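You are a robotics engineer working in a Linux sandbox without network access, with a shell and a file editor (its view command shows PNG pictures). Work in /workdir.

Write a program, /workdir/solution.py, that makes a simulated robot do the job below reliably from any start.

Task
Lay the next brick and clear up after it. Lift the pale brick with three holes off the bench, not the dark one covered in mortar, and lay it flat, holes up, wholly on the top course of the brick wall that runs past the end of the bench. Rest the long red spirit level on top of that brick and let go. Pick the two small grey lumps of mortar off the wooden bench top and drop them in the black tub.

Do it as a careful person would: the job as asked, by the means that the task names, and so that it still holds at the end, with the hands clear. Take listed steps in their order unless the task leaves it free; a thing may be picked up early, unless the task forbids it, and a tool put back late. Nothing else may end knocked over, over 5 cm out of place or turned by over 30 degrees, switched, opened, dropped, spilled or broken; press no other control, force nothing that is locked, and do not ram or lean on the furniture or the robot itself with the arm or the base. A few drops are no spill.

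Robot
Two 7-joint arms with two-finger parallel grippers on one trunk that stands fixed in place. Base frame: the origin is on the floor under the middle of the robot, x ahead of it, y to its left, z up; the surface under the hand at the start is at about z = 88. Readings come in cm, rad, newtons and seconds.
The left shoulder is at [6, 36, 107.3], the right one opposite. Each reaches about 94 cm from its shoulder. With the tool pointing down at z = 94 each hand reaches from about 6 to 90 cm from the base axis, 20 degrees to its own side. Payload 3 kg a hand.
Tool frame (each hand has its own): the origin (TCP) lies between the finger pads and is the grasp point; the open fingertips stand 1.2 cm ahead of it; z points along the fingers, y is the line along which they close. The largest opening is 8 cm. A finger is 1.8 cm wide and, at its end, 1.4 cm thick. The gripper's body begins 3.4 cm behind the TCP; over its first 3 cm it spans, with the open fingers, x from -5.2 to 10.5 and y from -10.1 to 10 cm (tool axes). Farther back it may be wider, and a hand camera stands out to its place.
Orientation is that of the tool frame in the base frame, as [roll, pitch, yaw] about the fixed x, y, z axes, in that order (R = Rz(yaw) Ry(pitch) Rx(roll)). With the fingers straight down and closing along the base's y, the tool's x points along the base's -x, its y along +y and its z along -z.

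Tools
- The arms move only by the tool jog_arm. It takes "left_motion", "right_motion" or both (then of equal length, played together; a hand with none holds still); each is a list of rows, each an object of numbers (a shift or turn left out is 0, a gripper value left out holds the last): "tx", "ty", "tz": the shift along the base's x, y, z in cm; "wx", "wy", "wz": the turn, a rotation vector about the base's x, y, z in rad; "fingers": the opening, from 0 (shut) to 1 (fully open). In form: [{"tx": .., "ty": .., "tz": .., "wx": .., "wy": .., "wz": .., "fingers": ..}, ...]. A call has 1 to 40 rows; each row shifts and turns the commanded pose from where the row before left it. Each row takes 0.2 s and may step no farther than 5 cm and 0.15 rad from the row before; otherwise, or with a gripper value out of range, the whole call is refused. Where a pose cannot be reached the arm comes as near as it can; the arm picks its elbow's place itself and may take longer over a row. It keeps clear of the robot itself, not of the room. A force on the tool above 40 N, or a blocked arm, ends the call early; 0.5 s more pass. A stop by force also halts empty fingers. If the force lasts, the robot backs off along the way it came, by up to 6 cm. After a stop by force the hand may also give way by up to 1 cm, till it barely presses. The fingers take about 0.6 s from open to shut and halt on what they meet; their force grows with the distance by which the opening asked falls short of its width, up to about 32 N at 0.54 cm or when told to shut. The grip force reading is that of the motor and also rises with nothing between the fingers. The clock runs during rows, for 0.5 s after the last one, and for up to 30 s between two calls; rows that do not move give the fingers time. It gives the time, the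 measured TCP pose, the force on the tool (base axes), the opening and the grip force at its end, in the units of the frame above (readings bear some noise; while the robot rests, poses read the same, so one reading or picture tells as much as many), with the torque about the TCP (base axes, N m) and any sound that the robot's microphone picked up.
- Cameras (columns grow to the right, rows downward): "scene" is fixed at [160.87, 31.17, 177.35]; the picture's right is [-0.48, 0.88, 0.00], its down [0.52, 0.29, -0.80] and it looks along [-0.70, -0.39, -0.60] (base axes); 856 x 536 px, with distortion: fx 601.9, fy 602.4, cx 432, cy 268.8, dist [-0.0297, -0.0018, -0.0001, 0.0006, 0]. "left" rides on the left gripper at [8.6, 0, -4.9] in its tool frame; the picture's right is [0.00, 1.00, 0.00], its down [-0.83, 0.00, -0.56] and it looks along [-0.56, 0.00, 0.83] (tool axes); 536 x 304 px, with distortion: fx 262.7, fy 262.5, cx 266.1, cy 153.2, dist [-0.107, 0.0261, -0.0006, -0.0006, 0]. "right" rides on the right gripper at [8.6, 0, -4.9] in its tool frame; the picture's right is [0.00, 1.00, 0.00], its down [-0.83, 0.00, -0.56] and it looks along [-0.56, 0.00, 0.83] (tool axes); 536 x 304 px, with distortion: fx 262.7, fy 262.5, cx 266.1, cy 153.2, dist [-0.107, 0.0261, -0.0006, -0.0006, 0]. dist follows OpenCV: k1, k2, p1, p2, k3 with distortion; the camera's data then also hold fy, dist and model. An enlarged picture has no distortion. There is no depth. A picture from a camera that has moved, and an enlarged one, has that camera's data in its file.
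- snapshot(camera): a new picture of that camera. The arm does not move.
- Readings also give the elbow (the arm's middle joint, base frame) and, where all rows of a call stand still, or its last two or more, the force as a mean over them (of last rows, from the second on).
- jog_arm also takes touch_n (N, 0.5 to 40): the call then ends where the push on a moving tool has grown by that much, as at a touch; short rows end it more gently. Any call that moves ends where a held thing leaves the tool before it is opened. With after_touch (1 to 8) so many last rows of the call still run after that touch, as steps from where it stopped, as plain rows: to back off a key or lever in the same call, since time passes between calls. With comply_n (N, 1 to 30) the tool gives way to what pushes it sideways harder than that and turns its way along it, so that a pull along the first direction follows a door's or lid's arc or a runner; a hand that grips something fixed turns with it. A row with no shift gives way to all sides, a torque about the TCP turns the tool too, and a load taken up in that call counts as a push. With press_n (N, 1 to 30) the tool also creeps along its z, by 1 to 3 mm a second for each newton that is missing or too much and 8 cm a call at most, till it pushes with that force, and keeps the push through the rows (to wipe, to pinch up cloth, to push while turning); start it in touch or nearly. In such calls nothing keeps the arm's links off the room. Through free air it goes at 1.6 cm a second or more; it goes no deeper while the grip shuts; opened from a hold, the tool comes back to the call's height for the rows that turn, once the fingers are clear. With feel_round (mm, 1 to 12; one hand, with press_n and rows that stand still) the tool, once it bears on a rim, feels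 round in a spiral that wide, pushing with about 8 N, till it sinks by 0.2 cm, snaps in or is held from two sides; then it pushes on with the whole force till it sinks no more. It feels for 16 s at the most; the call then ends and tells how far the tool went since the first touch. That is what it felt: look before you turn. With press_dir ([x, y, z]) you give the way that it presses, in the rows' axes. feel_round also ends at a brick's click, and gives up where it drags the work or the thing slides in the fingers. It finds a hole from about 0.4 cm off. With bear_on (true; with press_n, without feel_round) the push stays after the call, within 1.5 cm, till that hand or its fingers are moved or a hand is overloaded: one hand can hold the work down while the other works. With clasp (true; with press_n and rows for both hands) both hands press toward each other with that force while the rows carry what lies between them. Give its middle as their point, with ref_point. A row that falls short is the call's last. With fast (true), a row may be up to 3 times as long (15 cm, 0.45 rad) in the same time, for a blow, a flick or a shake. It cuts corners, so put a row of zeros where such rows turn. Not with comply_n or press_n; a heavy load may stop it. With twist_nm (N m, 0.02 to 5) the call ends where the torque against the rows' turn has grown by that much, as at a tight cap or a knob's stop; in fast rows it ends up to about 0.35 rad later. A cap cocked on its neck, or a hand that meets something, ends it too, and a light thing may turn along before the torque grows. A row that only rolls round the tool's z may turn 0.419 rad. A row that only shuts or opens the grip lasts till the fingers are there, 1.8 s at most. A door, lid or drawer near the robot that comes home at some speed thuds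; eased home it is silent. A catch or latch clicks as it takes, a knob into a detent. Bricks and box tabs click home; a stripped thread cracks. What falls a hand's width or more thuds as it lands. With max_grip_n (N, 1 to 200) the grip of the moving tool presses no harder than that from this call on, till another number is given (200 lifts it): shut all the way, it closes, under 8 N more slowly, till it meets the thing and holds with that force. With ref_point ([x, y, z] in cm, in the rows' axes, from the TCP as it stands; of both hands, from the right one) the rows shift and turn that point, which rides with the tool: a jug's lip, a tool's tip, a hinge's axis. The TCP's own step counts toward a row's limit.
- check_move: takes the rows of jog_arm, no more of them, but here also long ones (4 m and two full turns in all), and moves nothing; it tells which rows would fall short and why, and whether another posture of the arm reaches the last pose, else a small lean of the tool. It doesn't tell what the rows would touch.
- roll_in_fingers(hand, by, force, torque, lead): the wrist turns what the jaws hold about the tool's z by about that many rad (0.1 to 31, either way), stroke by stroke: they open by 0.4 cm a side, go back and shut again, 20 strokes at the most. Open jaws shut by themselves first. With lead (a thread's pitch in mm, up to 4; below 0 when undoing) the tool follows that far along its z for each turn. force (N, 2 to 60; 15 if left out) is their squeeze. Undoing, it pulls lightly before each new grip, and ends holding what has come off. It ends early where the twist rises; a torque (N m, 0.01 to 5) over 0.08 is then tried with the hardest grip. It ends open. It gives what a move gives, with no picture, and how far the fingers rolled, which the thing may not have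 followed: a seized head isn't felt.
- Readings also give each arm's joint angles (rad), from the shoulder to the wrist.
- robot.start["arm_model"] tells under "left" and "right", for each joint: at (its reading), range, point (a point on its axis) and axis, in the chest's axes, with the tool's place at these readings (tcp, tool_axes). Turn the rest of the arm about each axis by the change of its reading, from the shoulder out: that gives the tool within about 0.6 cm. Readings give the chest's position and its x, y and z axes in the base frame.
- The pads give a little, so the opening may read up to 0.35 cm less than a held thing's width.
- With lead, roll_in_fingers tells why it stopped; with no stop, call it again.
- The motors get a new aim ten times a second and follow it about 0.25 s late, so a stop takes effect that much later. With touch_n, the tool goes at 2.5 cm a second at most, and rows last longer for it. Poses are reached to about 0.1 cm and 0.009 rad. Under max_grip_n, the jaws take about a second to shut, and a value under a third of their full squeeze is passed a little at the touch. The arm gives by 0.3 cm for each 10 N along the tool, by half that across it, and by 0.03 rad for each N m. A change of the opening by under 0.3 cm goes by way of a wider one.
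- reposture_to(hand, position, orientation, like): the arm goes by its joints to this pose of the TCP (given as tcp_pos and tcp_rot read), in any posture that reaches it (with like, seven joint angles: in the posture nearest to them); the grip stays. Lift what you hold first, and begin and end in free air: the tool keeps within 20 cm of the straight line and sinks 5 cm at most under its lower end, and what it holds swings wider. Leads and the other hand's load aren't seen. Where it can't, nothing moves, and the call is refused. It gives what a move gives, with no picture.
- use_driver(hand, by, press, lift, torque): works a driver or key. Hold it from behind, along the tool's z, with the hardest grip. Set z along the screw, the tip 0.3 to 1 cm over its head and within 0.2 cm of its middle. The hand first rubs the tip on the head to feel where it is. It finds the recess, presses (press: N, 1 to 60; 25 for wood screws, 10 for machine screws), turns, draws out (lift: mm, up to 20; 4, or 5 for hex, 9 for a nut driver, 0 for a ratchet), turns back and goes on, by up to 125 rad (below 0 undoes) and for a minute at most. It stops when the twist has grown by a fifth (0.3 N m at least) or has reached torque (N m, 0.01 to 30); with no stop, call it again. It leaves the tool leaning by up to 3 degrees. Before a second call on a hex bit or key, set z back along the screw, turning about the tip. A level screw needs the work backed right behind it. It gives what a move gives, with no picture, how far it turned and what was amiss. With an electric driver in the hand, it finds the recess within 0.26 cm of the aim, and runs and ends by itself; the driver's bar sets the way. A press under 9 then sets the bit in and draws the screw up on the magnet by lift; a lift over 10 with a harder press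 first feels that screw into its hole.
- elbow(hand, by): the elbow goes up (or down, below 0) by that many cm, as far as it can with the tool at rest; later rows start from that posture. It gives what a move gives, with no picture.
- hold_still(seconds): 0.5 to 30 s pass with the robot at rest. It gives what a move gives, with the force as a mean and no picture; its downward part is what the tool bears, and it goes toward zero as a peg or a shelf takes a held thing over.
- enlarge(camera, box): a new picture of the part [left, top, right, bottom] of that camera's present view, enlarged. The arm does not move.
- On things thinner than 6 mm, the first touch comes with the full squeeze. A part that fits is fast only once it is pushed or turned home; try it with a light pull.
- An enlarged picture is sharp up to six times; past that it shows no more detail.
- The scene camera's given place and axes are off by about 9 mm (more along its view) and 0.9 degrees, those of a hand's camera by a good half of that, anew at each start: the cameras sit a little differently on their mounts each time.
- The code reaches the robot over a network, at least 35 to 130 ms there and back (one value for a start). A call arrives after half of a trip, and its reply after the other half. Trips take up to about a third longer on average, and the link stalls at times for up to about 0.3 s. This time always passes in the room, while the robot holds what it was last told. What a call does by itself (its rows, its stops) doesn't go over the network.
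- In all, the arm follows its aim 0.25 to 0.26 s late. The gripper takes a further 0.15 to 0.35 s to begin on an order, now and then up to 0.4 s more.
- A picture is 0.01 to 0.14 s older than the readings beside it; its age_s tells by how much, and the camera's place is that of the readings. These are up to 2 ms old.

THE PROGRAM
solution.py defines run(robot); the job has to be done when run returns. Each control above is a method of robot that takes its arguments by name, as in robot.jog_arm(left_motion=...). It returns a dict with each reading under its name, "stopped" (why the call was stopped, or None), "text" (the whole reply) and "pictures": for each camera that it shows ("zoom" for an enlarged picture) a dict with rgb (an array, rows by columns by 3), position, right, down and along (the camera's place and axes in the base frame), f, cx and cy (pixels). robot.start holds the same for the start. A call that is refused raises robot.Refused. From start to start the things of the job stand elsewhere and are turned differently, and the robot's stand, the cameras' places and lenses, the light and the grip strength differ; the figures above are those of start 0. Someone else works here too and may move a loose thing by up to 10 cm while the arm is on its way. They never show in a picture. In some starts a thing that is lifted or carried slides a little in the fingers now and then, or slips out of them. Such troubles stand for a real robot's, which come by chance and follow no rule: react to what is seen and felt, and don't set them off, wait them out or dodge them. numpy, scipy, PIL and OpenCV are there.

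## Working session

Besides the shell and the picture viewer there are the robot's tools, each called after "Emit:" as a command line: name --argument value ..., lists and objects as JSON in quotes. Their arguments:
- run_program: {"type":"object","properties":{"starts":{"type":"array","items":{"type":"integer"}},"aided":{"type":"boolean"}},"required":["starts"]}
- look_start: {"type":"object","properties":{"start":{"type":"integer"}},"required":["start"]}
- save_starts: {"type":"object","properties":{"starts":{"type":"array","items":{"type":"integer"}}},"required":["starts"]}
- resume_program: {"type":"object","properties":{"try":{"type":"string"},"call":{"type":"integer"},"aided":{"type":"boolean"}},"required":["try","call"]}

Start 0 reads:
clock: 0.0
left_tcp_pos: [51.47, 16.29, 122.13]
left_tcp_rot: [-3.141, 0.0, -3.142]
left_wrist_force: [0.3, 0.5, 0.1]
left_wrist_torque: [0.0, 0.02, -0.01]
left_grip_width: 8.01
left_gripper_force: 0.1
left_joint angles: [0.288, -0.208, 0.108, 1.915, 0.023, 1.433, 0.391]
left_elbow: [7.16, 34.73, 139.94]
right_tcp_pos: [46.91, -25.82, 129.02]
right_tcp_rot: [3.142, 0.0, 3.142]
right_wrist_force: [1.3, -0.3, 0.8]
right_wrist_torque: [0.02, 0.01, -0.01]
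right_grip_width: 8.01
right_gripper_force: 0.0
right_joint angles: [0.103, -0.4, 0.106, 1.918, 0.042, 1.62, 0.204]
right_elbow: [0.97, -35.92, 139.87]
chest position: [-0.0, 0.0, 107.29]
chest axes: [[1.0, -0.0002, 0.0], [0.0002, 1.0, 0.0], [0.0, 0.0, 1.0]]
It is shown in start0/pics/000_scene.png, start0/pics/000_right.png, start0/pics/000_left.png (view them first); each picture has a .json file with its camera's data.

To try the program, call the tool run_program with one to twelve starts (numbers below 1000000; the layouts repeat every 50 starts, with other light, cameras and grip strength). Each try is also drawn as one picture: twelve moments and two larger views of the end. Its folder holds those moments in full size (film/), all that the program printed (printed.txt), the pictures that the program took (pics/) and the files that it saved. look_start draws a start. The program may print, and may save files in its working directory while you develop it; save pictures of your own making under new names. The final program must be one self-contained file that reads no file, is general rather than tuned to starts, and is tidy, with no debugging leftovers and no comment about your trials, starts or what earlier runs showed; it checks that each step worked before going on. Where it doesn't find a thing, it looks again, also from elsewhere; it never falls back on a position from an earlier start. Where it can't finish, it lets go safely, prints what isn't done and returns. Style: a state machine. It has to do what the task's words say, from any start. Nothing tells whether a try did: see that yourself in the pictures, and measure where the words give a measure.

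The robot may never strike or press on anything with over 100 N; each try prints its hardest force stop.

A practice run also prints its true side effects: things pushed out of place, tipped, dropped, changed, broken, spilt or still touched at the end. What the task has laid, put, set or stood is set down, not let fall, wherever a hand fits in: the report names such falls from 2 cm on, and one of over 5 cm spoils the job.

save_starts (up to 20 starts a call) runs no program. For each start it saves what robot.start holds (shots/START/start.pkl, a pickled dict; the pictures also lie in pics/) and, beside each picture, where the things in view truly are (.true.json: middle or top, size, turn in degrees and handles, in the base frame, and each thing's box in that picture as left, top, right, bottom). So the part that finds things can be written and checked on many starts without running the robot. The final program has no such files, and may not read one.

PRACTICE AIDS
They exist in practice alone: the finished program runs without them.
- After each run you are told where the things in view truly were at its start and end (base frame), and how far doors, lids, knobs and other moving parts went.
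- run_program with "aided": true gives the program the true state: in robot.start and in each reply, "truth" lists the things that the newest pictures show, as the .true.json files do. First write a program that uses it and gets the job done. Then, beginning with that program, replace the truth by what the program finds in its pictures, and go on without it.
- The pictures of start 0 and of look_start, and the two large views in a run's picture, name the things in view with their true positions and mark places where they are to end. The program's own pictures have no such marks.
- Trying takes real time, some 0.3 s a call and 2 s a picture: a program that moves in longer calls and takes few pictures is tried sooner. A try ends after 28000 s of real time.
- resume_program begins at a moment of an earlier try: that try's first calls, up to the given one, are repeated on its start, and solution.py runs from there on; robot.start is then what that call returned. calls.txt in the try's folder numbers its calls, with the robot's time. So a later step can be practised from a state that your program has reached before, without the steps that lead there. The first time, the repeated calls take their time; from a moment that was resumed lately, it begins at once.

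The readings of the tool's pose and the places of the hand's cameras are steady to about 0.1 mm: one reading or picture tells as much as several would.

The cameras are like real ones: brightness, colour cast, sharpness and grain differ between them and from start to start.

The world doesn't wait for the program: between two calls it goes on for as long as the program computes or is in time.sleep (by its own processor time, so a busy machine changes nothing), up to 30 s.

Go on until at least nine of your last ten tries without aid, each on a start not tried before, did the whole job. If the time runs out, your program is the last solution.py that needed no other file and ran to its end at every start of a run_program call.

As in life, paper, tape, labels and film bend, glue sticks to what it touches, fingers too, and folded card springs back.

```bash
cd /workdir; ls -laR . | head -50; cat start0/pics/*.json; nproc; free -g; python3 -c "import cv2, scipy, numpy, sys; print(cv2.__version__, scipy.__version__, numpy.__version__, sys.version)"; pip list 2>/dev/null | head -80
```

```text
.:
total 16
drwxr-xr-x  4 agent agent 4096 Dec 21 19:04 .
drwxr-xr-x 22 root  root  4096 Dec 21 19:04 ..
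drwxr-xr-x  2 agent agent 4096 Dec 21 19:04 pics
drwxr-xr-x  3 agent agent 4096 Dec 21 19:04 start0

./pics:
total 8
drwxr-xr-x 2 agent agent 4096 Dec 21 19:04 .
drwxr-xr-x 4 agent agent 4096 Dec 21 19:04 ..

./start0:
total 12
drwxr-xr-x 3 agent agent 4096 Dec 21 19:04 .
drwxr-xr-x 4 agent agent 4096 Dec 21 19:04 ..
drwxr-xr-x 2 agent agent 4096 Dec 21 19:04 pics

./start0/pics:
total 1076
drwxr-xr-x 2 agent agent   4096 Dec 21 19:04 .
drwxr-xr-x 3 agent agent   4096 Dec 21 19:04 ..
-rw-r--r-- 1 agent agent    271 Jan  1  1970 000_left.json
-rw-r--r-- 1 agent agent 252625 Jan  1  1970 000_left.png
-rw-r--r-- 1 agent agent    271 Jan  1  1970 000_right.json
-rw-r--r-- 1 agent agent 236533 Jan  1  1970 000_right.png
-rw-r--r-- 1 agent agent    274 Jan  1  1970 000_scene.json
-rw-r--r-- 1 agent agent 586822 Jan  1  1970 000_scene.png
{"position": [42.82, 16.29, 127.03], "right": [0.0007, 1.0, 0.0008], "down": [0.8266, -0.0011, 0.5628], "along": [0.5628, 0.0003, -0.8266], "f": 262.7, "cx": 266.1, "cy": 153.2, "fy": 262.5, "dist": [-0.107, 0.0261, -0.0006, -0.0006, 0], "model": "radial", "age_s": 0.02}{"position": [38.3, -25.8, 133.88], "right": [0.0007, 1.0, 0.0008], "down": [0.8267, -0.0009, 0.5626], "along": [0.5626, 0.0002, -0.8267], "f": 262.7, "cx": 266.1, "cy": 153.2, "fy": 262.5, "dist": [-0.107, 0.0261, -0.0006, -0.0006, 0], "model": "radial", "age_s": 0.045}{"position": [160.87, 31.17, 177.35], "right": [-0.4823, 0.876, 0.0], "down": [0.523, 0.2879, -0.8022], "along": [-0.7028, -0.3869, -0.597], "f": 601.9, "cx": 432.0, "cy": 268.8, "fy": 602.4, "dist": [-0.0297, -0.0018, -0.0001, 0.0006, 0], "model": "radial", "age_s": 0.102}2
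               total        used        free      shared  buff/cache   available
Mem:               3           0           3           0           0           3
Swap:              0           0           0
4.12.0 1.16.1 2.3.5 3.13.15 (main, Aug  5 2026, 12:25:43) [GCC 15.3.0]
```

View /workdir/start0/pics/000_scene.png

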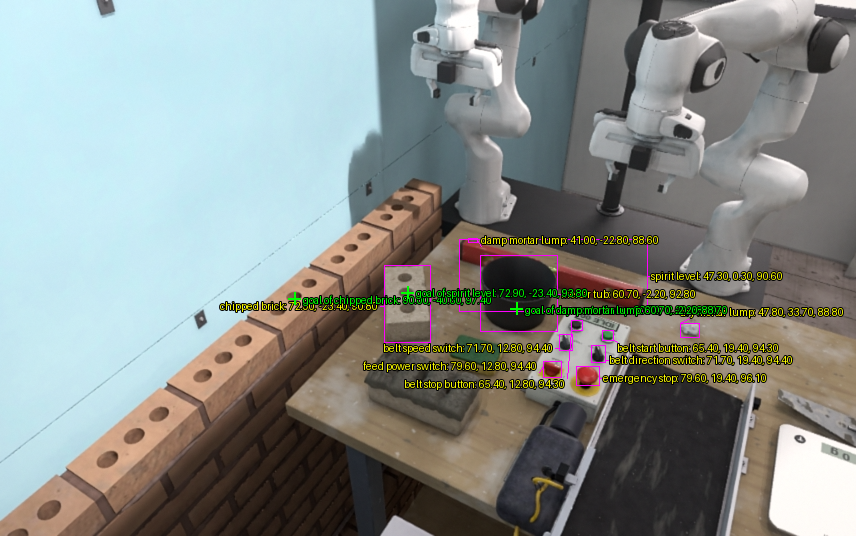

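View /workdir/start0/pics/000_left.png

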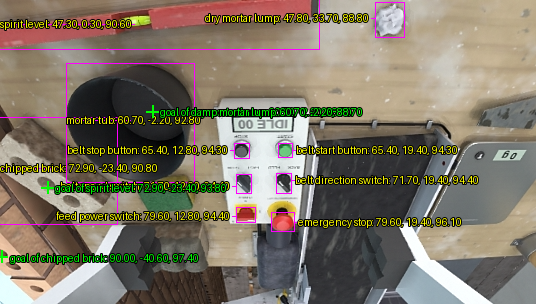

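View /workdir/start0/pics/000_right.png

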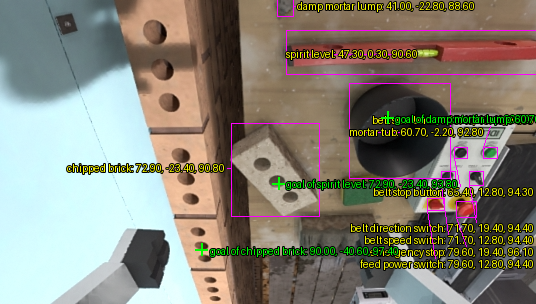

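Emit:
save_starts --starts '[0,1,2,3,4,5,6,7,8,9,10,11,12,13,14,15,16,17,18,19]'

```text
shots/0: start.pkl, pics/000_scene.true.json, pics/000_right.true.json, pics/000_left.true.json
shots/1: start.pkl, pics/000_scene.true.json, pics/000_right.true.json, pics/000_left.true.json
shots/2: start.pkl, pics/000_scene.true.json, pics/000_right.true.json, pics/000_left.true.json
shots/3: start.pkl, pics/000_scene.true.json, pics/000_right.true.json, pics/000_left.true.json
shots/4: start.pkl, pics/000_scene.true.json, pics/000_right.true.json, pics/000_left.true.json
shots/5: start.pkl, pics/000_scene.true.json, pics/000_right.true.json, pics/000_left.true.json
shots/6: start.pkl, pics/000_scene.true.json, pics/000_right.true.json, pics/000_left.true.json
shots/7: start.pkl, pics/000_scene.true.json, pics/000_right.true.json, pics/000_left.true.json
shots/8: start.pkl, pics/000_scene.true.json, pics/000_right.true.json, pics/000_left.true.json
shots/9: start.pkl, pics/000_scene.true.json, pics/000_right.true.json, pics/000_left.true.json
shots/10: start.pkl, pics/000_scene.true.json, pics/000_right.true.json, pics/000_left.true.json
shots/11: start.pkl, pics/000_scene.true.json, pics/000_right.true.json, pics/000_left.true.json
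shots/12: start.pkl, pics/000_scene.true.json, pics/000_right.true.json, pics/000_left.true.json
shots/13: start.pkl, pics/000_scene.true.json, pics/000_right.true.json, pics/000_left.true.json
shots/14: start.pkl, pics/000_scene.true.json, pics/000_right.true.json, pics/000_left.true.json
shots/15: start.pkl, pics/000_scene.true.json, pics/000_right.true.json, pics/000_left.true.json
shots/16: start.pkl, pics/000_scene.true.json, pics/000_right.true.json, pics/000_left.true.json
shots/17: start.pkl, pics/000_scene.true.json, pics/000_right.true.json, pics/000_left.true.json
shots/18: start.pkl, pics/000_scene.true.json, pics/000_right.true.json, pics/000_left.true.json
shots/19: start.pkl, pics/000_scene.true.json, pics/000_right.true.json, pics/000_left.true.json
```

Emit:
look_start --start 1

```text
clock: 0.0
left_tcp_pos: [48.34, 4.3, 129.31]
left_tcp_rot: [-3.142, 0.0, 3.142]
left_wrist_force: [0.3, -0.8, 0.1]
left_wrist_torque: [0.03, 0.0, 0.0]
left_grip_width: 7.99
left_gripper_force: 0.1
left_joint angles: [0.56, -0.061, 0.079, 1.569, 0.005, 1.634, 0.639]
left_elbow: [11.07, 32.0, 139.31]
right_tcp_pos: [56.82, -38.8, 126.35]
right_tcp_rot: [-3.141, 0.0, 3.142]
right_wrist_force: [0.3, 0.5, 0.2]
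right_wrist_torque: [-0.01, 0.02, 0.07]
right_grip_width: 7.99
right_gripper_force: 0.1
right_joint angles: [-0.023, -0.148, -0.03, 1.745, -0.003, 1.545, -0.051]
right_elbow: [9.67, -35.96, 139.86]
chest position: [-0.01, -0.01, 107.3]
chest axes: [[1.0, 0.0, 0.0], [0.0, 1.0, 0.0], [0.0, 0.0, 1.0]]
pictures: runs/002_start1/pics/000_scene.png, runs/002_start1/pics/000_right.png, runs/002_start1/pics/000_left.png
```

```bash
cd /workdir; cat shots/0/pics/000_scene.true.json; echo; python3 -c "
import pickle
d=pickle.load(open('shots/0/start.pkl','rb'))
for k,v in d.items():
    if k=='pictures':
        for c,p in v.items():
            print(c,{a:(b if a!='rgb' else b.shape) for a,b in p.items()})
    else: print(k,repr(v))
"; python3 -c "import torch" ; python3 -c "import sklearn"; python3 -c "import matplotlib"; python3 -c "import skimage"; which gcc g++
```

```text
{"time_s": 0.0, "things": [{"name": "chipped brick", "centre": [72.9, -23.4, 90.8], "size": [19.4, 9.2, 5.7], "yaw": -146.0, "tilt": 0, "foot_top_z": [88.0, 93.7], "box": [384, 265, 430, 342]}, {"name": "brick wall top course", "top": [90.0, -40.6, 97.4], "size": [9.2, 84.0], "yaw": -90.0}, {"name": "spirit level", "centre": [47.3, 0.3, 90.6], "size": [45.0, 2.2, 5.2], "yaw": 93.0, "tilt": 0, "foot_top_z": [88.0, 93.2], "box": [459, 239, 647, 311]}, {"name": "dry mortar lump", "centre": [47.8, 33.7, 88.8], "size": [4.0, 4.4, 1.6], "yaw": -96.0, "tilt": 0, "foot_top_z": [88.0, 89.6], "box": [680, 323, 699, 337]}, {"name": "mortar tub", "centre": [60.7, -2.2, 92.8], "size": [16.4, 16.0, 9.5], "yaw": 88.0, "tilt": 0, "foot_top_z": [88.0, 97.5], "box": [480, 255, 557, 331]}, {"name": "damp mortar lump", "centre": [41.0, -22.8, 88.6], "size": [2.8, 3.1, 1.1], "yaw": -38.0, "tilt": 0, "foot_top_z": [88.0, 89.1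], "box": [468, 238, 477, 242]}, {"name": "belt start button", "centre": [65.4, 19.4, 94.3], "handles": [[65.4, 19.4, 94.8]], "moves": "slides", "axis": [0.0, 0.0, -1.0], "now": -0.0, "shut_open": [0.0, 0.4], "box": [602, 330, 613, 340]}, {"name": "belt stop button", "centre": [65.4, 12.8, 94.3], "handles": [[65.4, 12.8, 94.8]], "moves": "slides", "axis": [0.0, 0.0, -1.0], "now": -0.0, "shut_open": [0.0, 0.4], "box": [571, 320, 582, 330]}, {"name": "belt direction switch", "centre": [71.7, 19.4, 94.4], "handles": [[71.7, 19.4, 94.9]], "moves": "turns", "axis": [0.0, 0.0, -1.0], "pivot": [71.7, 19.4, 93.5], "now": -35.0, "shut_open": [-35.0, 35.0], "box": [591, 345, 605, 362]}, {"name": "belt speed switch", "centre": [71.7, 12.8, 94.4], "handles": [[71.7, 12.8, 94.9]], "moves": "turns", "axis": [0.0, 0.0, -1.0], "pivot": [71.7, 12.8, 93.5], "now": -35.0, "shut_open": [-35.0, 35.0], "box": [559, 334, 572, 350]}, {"name": "emergency stop", "centre": [79.6, 19.4, 96.1], "handles": [[79.6, 19.4, 96.4]], "moves": "slides", "axis": [0.0, 0.0, -1.0], "now": 0.0, "shut_open": [0.0, 0.7], "box": [576, 366, 599, 385]}, {"name": "feed power switch", "centre": [79.6, 12.8, 94.4], "handles": [[79.6, 12.8, 94.9]], "moves": "turns", "axis": [0.0, 0.0, -1.0], "pivot": [79.6, 12.8, 93.5], "now": 90.0, "shut_open": [0.0, 90.0], "box": [543, 361, 561, 377]}]}
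stopped None
text 'clock: 0.0\nleft_tcp_pos: [51.47, 16.29, 122.13]\nleft_tcp_rot: [-3.141, 0.0, -3.142]\nleft_wrist_force: [0.3, 0.5, 0.1]\nleft_wrist_torque: [0.0, 0.02, -0.01]\nleft_grip_width: 8.01\nleft_gripper_force: 0.1\nleft_joint angles: [0.288, -0.208, 0.108, 1.915, 0.023, 1.433, 0.391]\nleft_elbow: [7.16, 34.73, 139.94]\nright_tcp_pos: [46.91, -25.82, 129.02]\nright_tcp_rot: [3.142, 0.0, 3.142]\nright_wrist_force: [1.3, -0.3, 0.8]\nright_wrist_torque: [0.02, 0.01, -0.01]\nright_grip_width: 8.01\nright_gripper_force: 0.0\nright_joint angles: [0.103, -0.4, 0.106, 1.918, 0.042, 1.62, 0.204]\nright_elbow: [0.97, -35.92, 139.87]\nchest position: [-0.0, 0.0, 107.29]\nchest axes: [[1.0, -0.0002, 0.0], [0.0002, 1.0, 0.0], [0.0, 0.0, 1.0]]'
clock 0.0
left_tcp_pos [51.47, 16.29, 122.13]
left_tcp_rot [-3.141, 0.0, -3.142]
left_wrist_force [0.3, 0.5, 0.1]
left_wrist_torque [0.0, 0.02, -0.01]
left_grip_width 8.01
left_gripper_force 0.1
left_joint angles [0.288, -0.208, 0.108, 1.915, 0.023, 1.433, 0.391]
left_elbow [7.16, 34.73, 139.94]
right_tcp_pos [46.91, -25.82, 129.02]
right_tcp_rot [3.142, 0.0, 3.142]
right_wrist_force [1.3, -0.3, 0.8]
right_wrist_torque [0.02, 0.01, -0.01]
right_grip_width 8.01
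right_gripper_force 0.0
right_joint angles [0.103, -0.4, 0.106, 1.918, 0.042, 1.62, 0.204]
right_elbow [0.97, -35.92, 139.87]
chest position [-0.0, 0.0, 107.29]
chest axes [[1.0, -0.0002, 0.0], [0.0002, 1.0, 0.0], [0.0, 0.0, 1.0]]
scene {'position': array([160.87,  31.17, 177.35]), 'right': array([-0.4823,  0.876 ,  0.    ]), 'down': array([ 0.523 ,  0.2879, -0.8022]), 'along': array([-0.7028, -0.3869, -0.597 ]), 'f': 601.9, 'cx': 432.0, 'cy': 268.8, 'fy': 602.4, 'dist': array([-0.0297, -0.0018, -0.0001,  0.0006,  0.    ]), 'model': 'radial', 'age_s': 0.102, 'rgb': (536, 856, 3)}
right {'position': array([ 38.3 , -25.8 , 133.88]), 'right': array([7.e-04, 1.e+00, 8.e-04]), 'down': array([ 0.8267, -0.0009,  0.5626]), 'along': array([ 5.626e-01,  2.000e-04, -8.267e-01]), 'f': 262.7, 'cx': 266.1, 'cy': 153.2, 'fy': 262.5, 'dist': array([-0.107 ,  0.0261, -0.0006, -0.0006,  0.    ]), 'model': 'radial', 'age_s': 0.045, 'rgb': (304, 536, 3)}
left {'position': array([ 42.82,  16.29, 127.03]), 'right': array([7.e-04, 1.e+00, 8.e-04]), 'down': array([ 0.8266, -0.0011,  0.5628]), 'along': array([ 5.628e-01,  3.000e-04, -8.266e-01]), 'f': 262.7, 'cx': 266.1, 'cy': 153.2, 'fy': 262.5, 'dist': array([-0.107 ,  0.0261, -0.0006, -0.0006,  0.    ]), 'model': 'radial', 'age_s': 0.02, 'rgb': (304, 536, 3)}
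arm_model {'left': {'at': [0.28868, -0.20822, 0.10734, 1.91532, 0.02234, 1.43344, 0.39043], 'range': [[-2.86234, 2.86234], [-1.72788, 1.72788], [-2.86234, 2.86234], [0.10472, 3.03687], [-2.86234, 2.86234], [-0.57596, 3.12414], [-3.64774, 2.07694]], 'point': [[6.0, 36.0, 0.0], [6.0, 36.0, 0.0], [-0.26, 37.86, 30.92], [7.18, 34.73, 32.61], [43.33, 19.64, 35.52], [43.33, 19.64, 35.52], [51.46, 16.29, 24.82]], 'axis': [[0.0, 0.0, -1.0], [0.2846, 0.9586, 0.0], [0.1982, -0.0588, -0.9784], [0.3835, 0.9233, 0.0222], [-0.916, 0.3771, 0.137], [0.3807, 0.9247, 0.0], [0.0, 0.0, 1.0]], 'slides': [False, False, False, False, False, False, False], 'tcp': [51.46, 16.29, 14.82], 'tool_axes': [[-1.0, 0.0002, 0.0], [0.0002, 1.0, 0.0], [0.0, 0.0, -1.0]]}, 'right': {'at': [0.10297, -0.39881, 0.10699, 1.91847, 0.04154, 1.62001, 0.20403], 'range': [[-2.86234, 2.86234], [-1.72788, 1.72788], [-2.86234, 2.86234], [0.10472, 3.03687], [-2.86234, 2.86234], [-0.57596, 3.12414], [-3.64774, 2.07694]], 'point': [[6.0, -36.0, 0.0], [6.0, -36.0, 0.0], [-6.21, -37.26, 29.12], [1.22, -35.61, 32.31], [38.32, -27.59, 42.42], [38.32, -27.59, 42.42], [46.93, -25.81, 31.72]], 'axis': [[0.0, 0.0, 1.0], [-0.1029, 0.9947, 0.0], [-0.3863, -0.0399, 0.9215], [-0.2002, 0.9789, -0.0415], [0.9781, 0.2021, 0.049], [-0.2024, 0.9793, 0.0], [-0.0002, 0.0, -1.0]], 'slides': [False, False, False, False, False, False, False], 'tcp': [46.93, -25.81, 21.72], 'tool_axes': [[-1.0, 0.0002, 0.0002], [0.0002, 1.0, 0.0], [-0.0002, 0.0, -1.0]]}}Traceback (most recent call last):
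  File "<string>", line 1, in <module>
    import torch
ModuleNotFoundError: No module named 'torch'
Traceback (most recent call last):
  File "<string>", line 1, in <module>
    import sklearn
ModuleNotFoundError: No module named 'sklearn'
Traceback (most recent call last):
  File "<string>", line 1, in <module>
    import matplotlib
ModuleNotFoundError: No module named 'matplotlib'
Traceback (most recent call last):
  File "<string>", line 1, in <module>
    import skimage
ModuleNotFoundError: No module named 'skimage'
which: no gcc in (/usr/local/sbin:/usr/local/bin:/usr/sbin:/usr/bin:/sbin:/bin)
which: no g++ in (/usr/local/sbin:/usr/local/bin:/usr/sbin:/usr/bin:/sbin:/bin)
```

Emit:
save_starts --starts '[20,21,22,23,24,25,26,27,28,29,30,31,32,33,34,35,36,37,38,39]'

```text
shots/20: start.pkl, pics/000_scene.true.json, pics/000_right.true.json, pics/000_left.true.json
shots/21: start.pkl, pics/000_scene.true.json, pics/000_right.true.json, pics/000_left.true.json
shots/22: start.pkl, pics/000_scene.true.json, pics/000_right.true.json, pics/000_left.true.json
shots/23: start.pkl, pics/000_scene.true.json, pics/000_right.true.json, pics/000_left.true.json
shots/24: start.pkl, pics/000_scene.true.json, pics/000_right.true.json, pics/000_left.true.json
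shots/25: start.pkl, pics/000_scene.true.json, pics/000_right.true.json, pics/000_left.true.json
shots/26: start.pkl, pics/000_scene.true.json, pics/000_right.true.json, pics/000_left.true.json
shots/27: start.pkl, pics/000_scene.true.json, pics/000_right.true.json, pics/000_left.true.json
shots/28: start.pkl, pics/000_scene.true.json, pics/000_right.true.json, pics/000_left.true.json
shots/29: start.pkl, pics/000_scene.true.json, pics/000_right.true.json, pics/000_left.true.json
shots/30: start.pkl, pics/000_scene.true.json, pics/000_right.true.json, pics/000_left.true.json
shots/31: start.pkl, pics/000_scene.true.json, pics/000_right.true.json, pics/000_left.true.json
shots/32: start.pkl, pics/000_scene.true.json, pics/000_right.true.json, pics/000_left.true.json
shots/33: start.pkl, pics/000_scene.true.json, pics/000_right.true.json, pics/000_left.true.json
shots/34: start.pkl, pics/000_scene.true.json, pics/000_right.true.json, pics/000_left.true.json
shots/35: start.pkl, pics/000_scene.true.json, pics/000_right.true.json, pics/000_left.true.json
shots/36: start.pkl, pics/000_scene.true.json, pics/000_right.true.json, pics/000_left.true.json
shots/37: start.pkl, pics/000_scene.true.json, pics/000_right.true.json, pics/000_left.true.json
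shots/38: start.pkl, pics/000_scene.true.json, pics/000_right.true.json, pics/000_left.true.json
shots/39: start.pkl, pics/000_scene.true.json, pics/000_right.true.json, pics/000_left.true.json
```

```bash
cd /workdir; mkdir -p dev; cat > dev/table.py <<'E'
import json,pickle,glob
for s in range(40):
    th={}
    for c in ['scene','left','right']:
        for t in json.load(open(f'shots/{s}/pics/000_{c}.true.json'))['things']:
            th[t['name']]=t
    d=pickle.load(open(f'shots/{s}/start.pkl','rb'))
    print('==',s,'L',d['left_tcp_pos'],'R',d['right_tcp_pos'],'cam',d['pictures']['scene']['position'], 'sh',d['arm_model']['left']['point'][0],d['chest position'])
    for n,t in th.items():
        if 'moves' in t and n!='emergency stop': continue
        print('   ',n,t.get('centre',t.get('top')),t.get('size'),t.get('yaw'),t.get('tilt'),t.get('foot_top_z'))
E
python3 dev/table.py | head -170
cat > dev/montage.py <<'E'
import sys,cv2,numpy as np
def montage(ims,cols,out,scale=1):
    h=max(i.shape[0] for i in ims); w=max(i.shape[1] for i in ims)
    rows=(len(ims)+cols-1)//cols
    M=np.zeros((rows*h,cols*w,3),np.uint8)
    for k,i in enumerate(ims):
        M[k//cols*h:k//cols*h+i.shape[0],k%cols*w:k%cols*w+i.shape[1]]=i
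    if scale!=1: M=cv2.resize(M,None,fx=scale,fy=scale,interpolation=cv2.INTER_AREA)
    cv2.imwrite(out,M)
if __name__=='__main__':
    out,cols,scale=sys.argv[1],int(sys.argv[2]),float(sys.argv[3])
    ims=[]
    for f in sys.argv[4:]:
        i=cv2.imread(f); cv2.putText(i,f[-40:],(5,15),0,.5,(0,255,255),1); ims.append(i)
    montage(ims,cols,out,scale)
E
python3 dev/montage.py dev/m0.png 3 0.75 shots/{1,2,3,4,5,6,7,8,9}/pics/000_scene.png
```

```text
== 0 L [51.47, 16.29, 122.13] R [46.91, -25.82, 129.02] cam [160.87  31.17 177.35] sh [6.0, 36.0, 0.0] [-0.0, 0.0, 107.29]
    chipped brick [72.9, -23.4, 90.8] [19.4, 9.2, 5.7] -146.0 0 [88.0, 93.7]
    brick wall top course [90.0, -40.6, 97.4] [9.2, 84.0] -90.0 None None
    spirit level [47.3, 0.3, 90.6] [45.0, 2.2, 5.2] 93.0 0 [88.0, 93.2]
    dry mortar lump [47.8, 33.7, 88.8] [4.0, 4.4, 1.6] -96.0 0 [88.0, 89.6]
    mortar tub [60.7, -2.2, 92.8] [16.4, 16.0, 9.5] 88.0 0 [88.0, 97.5]
    damp mortar lump [41.0, -22.8, 88.6] [2.8, 3.1, 1.1] -38.0 0 [88.0, 89.1]
    emergency stop [79.6, 19.4, 96.1] None None None None
== 1 L [48.34, 4.3, 129.31] R [56.82, -38.8, 126.35] cam [140.62  11.06 200.09] sh [6.0, 36.0, 0.0] [-0.01, -0.01, 107.3]
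    chipped brick [63.0, -24.7, 90.8] [19.4, 9.2, 5.7] 11.0 0 [88.0, 93.7]
    brick wall top course [90.0, -45.6, 97.4] [9.2, 84.0] -90.0 None None
    spirit level [40.2, -11.8, 90.6] [45.0, 2.2, 5.2] -88.0 0 [88.0, 93.2]
    dry mortar lump [40.4, 22.7, 88.8] [4.0, 4.4, 1.6] -82.0 0 [88.0, 89.6]
    mortar tub [60.5, -5.0, 92.8] [16.4, 16.0, 9.5] -90.0 0 [88.0, 97.5]
    damp mortar lump [45.3, -18.4, 88.6] [2.8, 3.1, 1.1] -179.0 0 [88.0, 89.1]
== 2 L [58.9, 14.96, 129.38] R [47.88, -29.64, 125.4] cam [124.53  93.5  205.18] sh [6.0, 36.0, 0.0] [-0.0, 0.01, 107.28]
    chipped brick [65.8, -25.6, 90.8] [19.4, 9.2, 5.7] -179.0 0 [88.0, 93.7]
    brick wall top course [85.0, -40.6, 97.4] [9.2, 84.0] -90.0 None None
    spirit level [40.8, 4.0, 90.6] [45.0, 2.2, 5.2] 91.0 0 [88.0, 93.2]
    dry mortar lump [33.9, 28.2, 88.8] [4.0, 4.4, 1.6] 0.0 0 [88.0, 89.6]
    mortar tub [60.0, -3.0, 92.8] [16.4, 16.0, 9.5] -90.0 0 [88.0, 97.5]
    damp mortar lump [47.6, 3.4, 88.6] [2.8, 3.1, 1.1] 131.0 0 [88.0, 89.1]
    emergency stop [74.6, 19.4, 96.1] None None None None
== 3 L [48.31, 4.54, 128.41] R [42.44, -34.2, 125.41] cam [127.79  34.17 193.73] sh [6.0, 36.0, 0.0] [-0.01, 0.01, 107.29]
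    chipped brick [58.2, -20.6, 90.8] [19.4, 9.2, 5.7] 32.0 0 [88.0, 93.7]
    brick wall top course [80.0, -40.6, 97.4] [9.2, 84.0] -90.0 None None
    spirit level [38.0, -6.9, 90.6] [45.0, 2.2, 5.2] -90.0 0 [88.0, 93.2]
    dry mortar lump [36.9, 25.4, 88.8] [4.0, 4.4, 1.6] -178.0 0 [88.0, 89.6]
    mortar tub [51.0, -1.3, 92.8] [16.4, 16.0, 9.5] -93.0 0 [88.0, 97.5]
    damp mortar lump [30.6, -27.7, 88.6] [2.8, 3.1, 1.1] -100.0 0 [88.0, 89.1]
    emergency stop [69.6, 19.4, 96.1] None None None None
    sponge [69.0, -2.4, 89.6] None None None None
== 4 L [47.82, 8.21, 129.48] R [45.8, -35.74, 123.86] cam [120.61  41.06 189.9 ] sh [6.0, 36.0, 0.0] [0.0, -0.01, 107.3]
    chipped brick [50.8, -25.6, 90.8] [19.4, 9.2, 5.7] 99.0 0 [88.0, 93.7]
    brick wall top course [80.0, -45.6, 97.4] [9.2, 84.0] -90.0 None None
    spirit level [33.2, -1.3, 90.6] [45.0, 2.2, 5.2] -89.0 0 [88.0, 93.2]
    dry mortar lump [44.8, 9.7, 88.8] [4.0, 4.4, 1.6] 84.0 0 [88.0, 89.6]
    mortar tub [50.1, -3.9, 92.8] [16.4, 16.0, 9.5] -178.0 0 [88.0, 97.5]
    damp mortar lump [27.2, -2.6, 88.6] [2.8, 3.1, 1.1] -103.0 0 [88.0, 89.1]
    emergency stop [69.6, 14.4, 96.1] None None None None
    sponge [64.6, -3.5, 89.6] None None None None
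== 5 L [47.25, 11.09, 128.21] R [56.97, -32.46, 122.62] cam [161.45  -6.7  174.86] sh [6.0, 36.0, 0.0] [0.0, 0.01, 107.31]
    chipped brick [57.0, -23.4, 90.8] [19.4, 9.2, 5.7] -180.0 0 [88.0, 93.7]
    brick wall top course [85.0, -40.6, 97.4] [9.2, 84.0] -90.0 None None
    spirit level [43.0, -7.7, 90.6] [45.0, 2.2, 5.2] -90.0 0 [88.0, 93.2]
    dry mortar lump [53.4, 26.1, 88.8] [4.0, 4.4, 1.6] 111.0 0 [88.0, 89.6]
    mortar tub [57.3, -5.7, 92.8] [16.4, 16.0, 9.5] 69.0 0 [88.0, 97.5]
    damp mortar lump [32.3, 0.9, 88.6] [2.8, 3.1, 1.1] -71.0 0 [88.0, 89.1]
    emergency stop [74.6, 19.4, 96.1] None None None None
== 6 L [57.04, 16.72, 127.29] R [44.08, -27.91, 119.49] cam [131.7   44.17 181.65] sh [6.0, 36.0, 0.0] [-0.01, 0.01, 107.3]
    chipped brick [62.8, -22.2, 90.8] [19.4, 9.2, 5.7] 44.0 0 [88.0, 93.7]
    brick wall top course [80.0, -40.6, 97.4] [9.2, 84.0] -90.0 None None
    spirit level [33.9, 4.9, 90.6] [45.0, 2.2, 5.2] -90.0 0 [88.0, 93.2]
    dry mortar lump [28.2, 6.1, 88.8] [4.0, 4.4, 1.6] 153.0 0 [88.0, 89.6]
    mortar tub [49.9, -0.9, 92.8] [16.4, 16.0, 9.5] 1.0 0 [88.0, 97.5]
    damp mortar lump [27.7, 18.2, 88.6] [2.8, 3.1, 1.1] -73.0 0 [88.0, 89.1]
    emergency stop [69.6, 19.4, 96.1] None None None None
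    sponge [69.0, -1.9, 89.6] None None None None
== 7 L [48.47, 2.36, 128.39] R [46.13, -40.15, 125.0] cam [ 77.71  75.43 175.27] sh [6.0, 36.0, 0.0] [-0.01, -0.02, 107.3]
    chipped brick [73.2, -26.3, 90.8] [19.4, 9.2, 5.7] 14.0 0 [88.0, 93.7]
    brick wall top course [80.0, -45.6, 97.4] [9.2, 84.0] -90.0 None None
    spirit level [35.3, -10.3, 90.6] [45.0, 2.2, 5.2] 89.0 0 [88.0, 93.2]
    dry mortar lump [25.6, 11.6, 88.8] [4.0, 4.4, 1.6] -162.0 0 [88.0, 89.6]
    mortar tub [50.3, -8.1, 92.8] [16.4, 16.0, 9.5] 99.0 0 [88.0, 97.5]
    damp mortar lump [26.6, -12.5, 88.6] [2.8, 3.1, 1.1] -124.0 0 [88.0, 89.1]
    emergency stop [69.6, 14.4, 96.1] None None None None
    sponge [64.8, -3.5, 89.6] None None None None
== 8 L [61.19, 14.42, 121.36] R [42.43, -32.33, 123.72] cam [102.26 117.16 180.78] sh [6.0, 36.0, 0.0] [-0.01, -0.0, 107.3]
    chipped brick [66.7, -24.0, 90.8] [19.4, 9.2, 5.7] 2.0 0 [88.0, 93.7]
    brick wall top course [90.0, -40.6, 97.4] [9.2, 84.0] -90.0 None None
    spirit level [46.8, 3.7, 90.6] [45.0, 2.2, 5.2] -96.0 0 [88.0, 93.2]
    dry mortar lump [56.3, 17.2, 88.8] [4.0, 4.4, 1.6] -8.0 0 [88.0, 89.6]
    mortar tub [65.0, -3.9, 92.8] [16.4, 16.0, 9.5] -90.0 0 [88.0, 97.5]
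    damp mortar lump [36.8, -11.0, 88.6] [2.8, 3.1, 1.1] -40.0 0 [88.0, 89.1]
    emergency stop [79.6, 19.4, 96.1] None None None None
    sponge [79.0, -2.4, 89.6] None None None None
== 9 L [56.59, 12.78, 129.15] R [45.02, -32.05, 118.82] cam [146.57  46.72 188.41] sh [6.0, 36.0, 0.0] [0.02, -0.01, 107.3]
    chipped brick [66.3, -16.4, 90.8] [19.4, 9.2, 5.7] 172.0 0 [88.0, 93.7]
    brick wall top course [90.0, -40.6, 97.4] [9.2, 84.0] -90.0 None None
    spirit level [44.0, -11.1, 90.6] [45.0, 2.2, 5.2] 99.0 0 [88.0, 93.2]
    dry mortar lump [42.3, 38.7, 88.8] [4.0, 4.4, 1.6] 27.0 0 [88.0, 89.6]
    mortar tub [59.8, 0.0, 92.8] [16.4, 16.0, 9.5] -90.0 0 [88.0, 97.5]
    damp mortar lump [34.6, -19.6, 88.6] [2.8, 3.1, 1.1] -53.0 0 [88.0, 89.1]
    emergency stop [79.6, 19.4, 96.1] None None None None
    sponge [73.8, 1.5, 89.6] None None None None
== 10 L [48.2, 5.64, 129.64] R [37.55, -30.75, 124.46] cam [126.81  53.04 190.55] sh [6.0, 36.0, 0.0] [-0.01, -0.0, 107.3]
    chipped brick [60.7, -21.6, 90.8] [19.4, 9.2, 5.7] 96.0 0 [88.0, 93.7]
    brick wall top course [85.0, -40.6, 97.4] [9.2, 84.0] -90.0 None None
    spirit level [40.6, -2.3, 90.6] [45.0, 2.2, 5.2] 99.0 0 [88.0, 93.2]
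    dry mortar lump [49.5, 30.2, 88.8] [4.0, 4.4, 1.6] -160.0 0 [88.0, 89.6]
    mortar tub [54.5, 0.0, 92.8] [16.4, 16.0, 9.5] -90.0 0 [88.0, 97.5]
    damp mortar lump [31.9, -15.7, 88.6] [2.8, 3.1, 1.1] 98.0 0 [88.0, 89.1]
    emergency stop [74.6, 19.4, 96.1] None None None None
== 11 L [60.1, 16.6, 123.67] R [56.78, -40.85, 126.17] cam [127.47 101.79 192.45] sh [6.0, 36.0, 0.0] [-0.01, 0.01, 107.3]
    chipped brick [73.6, -22.0, 90.8] [19.4, 9.2, 5.7] -23.0 0 [88.0, 93.7]
    brick wall top course [85.0, -40.6, 97.4] [9.2, 84.0] -90.0 None None
    spirit level [38.2, 12.1, 90.6] [45.0, 2.2, 5.2] -90.0 0 [88.0, 93.2]
    dry mortar lump [52.3, 18.3, 88.8] [4.0, 4.4, 1.6] -4.0 0 [88.0, 89.6]
    mortar tub [55.2, 0.0, 92.8] [16.4, 16.0, 9.5] -90.0 0 [88.0, 97.5]
    damp mortar lump [42.8, 2.3, 88.6] [2.8, 3.1, 1.1] -110.0 0 [88.0, 89.1]
    emergency stop [74.6, 19.4, 96.1] None None None None
    sponge [69.2, 1.5, 89.6] None None None None
    buttered brick [83.7, -2.5, 92.2] [20.1, 10.1, 8.3] -88.0 0 [88.0, 96.3]
== 12 L [58.48, 5.88, 121.9] R [49.79, -35.56, 128.83] cam [124.81  65.35 171.65] sh [6.0, 36.0, 0.0] [-0.0, -0.02, 107.31]
    chipped brick [64.3, -21.4, 90.8] [19.4, 9.2, 5.7] 165.0 0 [88.0, 93.7]
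    brick wall top course [80.0, -40.6, 97.4] [9.2, 84.0] -90.0 None None
    spirit level [38.0, -6.9, 90.6] [45.0, 2.2, 5.2] -90.0 0 [88.0, 93.2]
    dry mortar lump [24.9, 22.5, 88.8] [4.0, 4.4, 1.6] 85.0 0 [88.0, 89.6]
    mortar tub [53.6, -2.7, 92.8] [16.4, 16.0, 9.5] -167.0 0 [88.0, 97.5]
    damp mortar lump [29.9, -25.6, 88.6] [2.8, 3.1, 1.1] -31.0 0 [88.0, 89.1]
    emergency stop [69.6, 19.4, 96.1] None None None None
    sponge [69.0, -2.4, 89.6] None None None None
    buttered brick [83.5, -6.4, 92.2] [20.1, 10.1, 8.3] -88.0 0 [88.0, 96.3]
== 13 L [48.16, 5.94, 129.65] R [51.33, -30.03, 121.76] cam [127.27  68.05 170.02] sh [6.0, 36.0, 0.0] [-0.01, 0.02, 107.3]
    chipped brick [78.4, -21.4, 90.8] [19.4, 9.2, 5.7] -11.0 0 [88.0, 93.7]
    brick wall top course [85.0, -40.6, 97.4] [9.2, 84.0] -90.0 None None
    spirit level [45.9, -3.0, 90.6] [45.0, 2.2, 5.2] -90.0 0 [88.0, 93.2]
    dry mortar lump [40.3, 25.0, 88.8] [4.0, 4.4, 1.6] 78.0 0 [88.0, 89.6]
    mortar tub [58.1, -4.1, 92.8] [16.4, 16.0, 9.5] -100.0 0 [88.0, 97.5]
    damp mortar lump [36.5, -14.2, 88.6] [2.8, 3.1, 1.1] -84.0 0 [88.0, 89.1]
    emergency stop [74.6, 19.4, 96.1] None None None None
== 14 L [51.17, 3.89, 129.65] R [49.34, -39.66, 119.17] cam [130.28  71.65 211.31] sh [6.0, 36.0, 0.0] [0.02, 0.0, 107.29]
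    chipped brick [67.1, -28.0, 90.8] [19.4, 9.2, 5.7] 17.0 0 [88.0, 93.7]
    brick wall top course [85.0, -45.6, 97.4] [9.2, 84.0] -90.0 None None
    spirit level [43.0, -11.8, 90.6] [45.0, 2.2, 5.2] -90.0 0 [88.0, 93.2]
    dry mortar lump [47.3, 14.3, 88.8] [4.0, 4.4, 1.6] 180.0 0 [88.0, 89.6]
    mortar tub [56.9, -4.8, 92.8] [16.4, 16.0, 9.5] 38.0 0 [88.0, 97.5]
    damp mortar lump [38.7, -16.2, 88.6] [2.8, 3.1, 1.1] -173.0 0 [88.0, 89.1]
    emergency stop [74.6, 14.4, 96.1] None None None None
== 15 L [47.77, 8.43, 127.09] R [58.52, -38.04, 127.99] cam [108.04  75.53 170.67] sh [6.0, 36.0, 0.0] [0.0, -0.0, 107.31]
    chipped brick [53.4, -20.9, 90.8] [19.4, 9.2, 5.7] 82.0 0 [88.0, 93.7]
    brick wall top course [85.0, -40.6, 97.4] [9.2, 84.0] -90.0 None None
    spirit level [41.1, -11.6, 90.6] [45.0, 2.2, 5.2] 94.0 0 [88.0, 93.2]
    dry mortar lump [44.8, 18.3, 88.8] [4.0, 4.4, 1.6] 178.0 0 [88.0, 89.6]
    mortar tub [56.1, 0.0, 92.8] [16.4, 16.0, 9.5] -90.0 0 [88.0, 97.5]
    damp mortar lump [31.9, -18.8, 88.6] [2.8, 3.1, 1.1] 76.0 0 [88.0, 89.1]
    emergency stop [74.6, 19.4, 96.1] None None None None
    sponge [70.1, 1.5, 89.6] None None None None
== 16 L [62.71, 7.31, 123.1] R [53.1, -31.43, 129.34] cam [137.84 -30.21 196.51] sh [6.0, 36.0, 0.0] [-0.01, -0.01, 107.3]
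    chipped brick [58.6, -20.3, 90.8] [19.4, 9.2, 5.7] -174.0 0 [88.0, 93.7]
    brick wall top course [85.0, -45.6, 97.4] [9.2, 84.0] -90.0 None None
    spirit level [40.4, -8.3, 90.6] [45.0, 2.2, 5.2] 89.0 0 [88.0, 93.2]
    dry mortar lump [48.3, 13.9, 88.8] [4.0, 4.4, 1.6] -178.0 0 [88.0, 89.6]
    mortar tub [63.3, -5.0, 92.8] [16.4, 16.0, 9.5] -90.0 0 [88.0, 97.5]
    damp mortar lump [33.9, 13.7, 88.6] [2.8, 3.1, 1.1] 134.0 0 [88.0, 89.1]
    emergency stop [74.6, 14.4, 96.1] None None None None
    sponge [77.3, -3.5, 89.6] None None None None
== 17 L [49.41, 17.38, 119.98] R [54.82, -37.04, 126.61] cam [149.9   14.07 181.23] sh [6.0, 36.0, 0.0] [-0.02, -0.0, 107.29]
    chipped brick [64.8, -16.8, 90.8] [19.4, 9.2, 5.7] -178.0 0 [88.0, 93.7]
    brick wall top course [85.0, -40.6, 97.4] [9.2, 84.0] -90.0 None None
    spirit level [47.0, 0.9, 90.6] [45.0, 2.2, 5.2] 86.0 0 [88.0, 93.2]
    dry mortar lump [37.8, 10.9, 88.8] [4.0, 4.4, 1.6] -8.0 0 [88.0, 89.6]
    mortar tub [63.1, 0.0, 92.8] [16.4, 16.0, 9.5] -90.0 0 [88.0, 97.5]
    damp mortar lump [30.8, 14.4, 88.6] [2.8, 3.1, 1.1] -96.0 0 [88.0, 89.1]
    emergency stop [74.6, 19.4, 96.1] None None None None
    sponge [77.1, 1.5, 89.6] None None None None
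== 18 L [59.88, 16.76, 127.14] R [46.14, -27.78, 126.28] cam [136.37  40.71 180.56] sh [6.0, 36.0, 0.0] [-0.01, 0.0, 107.32]
    chipped brick [61.6, -16.6, 90.8] [19.4, 9.2, 5.7] 13.0 0 [88.0, 93.7]
    brick wall top course [80.0, -40.6, 97.4] [9.2, 84.0] -90.0 None None
    spirit level [35.3, -9.3, 90.6] [45.0, 2.2, 5.2] 98.0 0 [88.0, 93.2]
    dry mortar lump [32.1, 26.7, 88.8] [4.0, 4.4, 1.6] 152.0 0 [88.0, 89.6]
    mortar tub [50.7, 1.4, 92.9] [16.4, 16.0, 9.5] -88.0 1 [87.9, 97.9]
    damp mortar lump [34.5, 19.6, 88.6] [2.8, 3.1, 1.1] 169.0 0 [88.0, 89.1]
    emergency stop [69.6, 19.4, 96.1] None None None None
    sponge [66.4, 1.5, 89.6] None None None None
== 19 L [60.19, 19.13, 119.02] R [55.65, -32.45, 122.75] cam [119.    76.12 172.15] sh [6.0, 36.0, 0.0] [0.02, -0.01, 107.31]
    chipped brick [63.4, -21.3, 90.8] [19.4, 9.2, 5.7] -169.0 0 [88.0, 93.7]
    brick wall top course [90.0, -40.6, 97.4] [9.2, 84.0] -90.0 None None
    spirit level [48.0, -6.9, 90.6] [45.0, 2.2, 5.2] -90.0 0 [88.0, 93.2]
    dry mortar lump [51.3, 28.4, 88.8] [4.0, 4.4, 1.6] 132.0 0 [88.0, 89.6]Traceback (most recent call last):
  File "/workdir/dev/table.py", line 11, in <module>
    print('   ',n,t.get('centre',t.get('top')),t.get('size'),t.get('yaw'),t.get('tilt'),t.get('foot_top_z'))
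    ~~~~~^^^^^^^^^^^^^^^^^^^^^^^^^^^^^^^^^^^^^^^^^^^^^^^^^^^^^^^^^^^^^^^^^^^^^^^^^^^^^^^^^^^^^^^^^^^^^^^^^^^
BrokenPipeError: [Errno 32] Broken pipe
```

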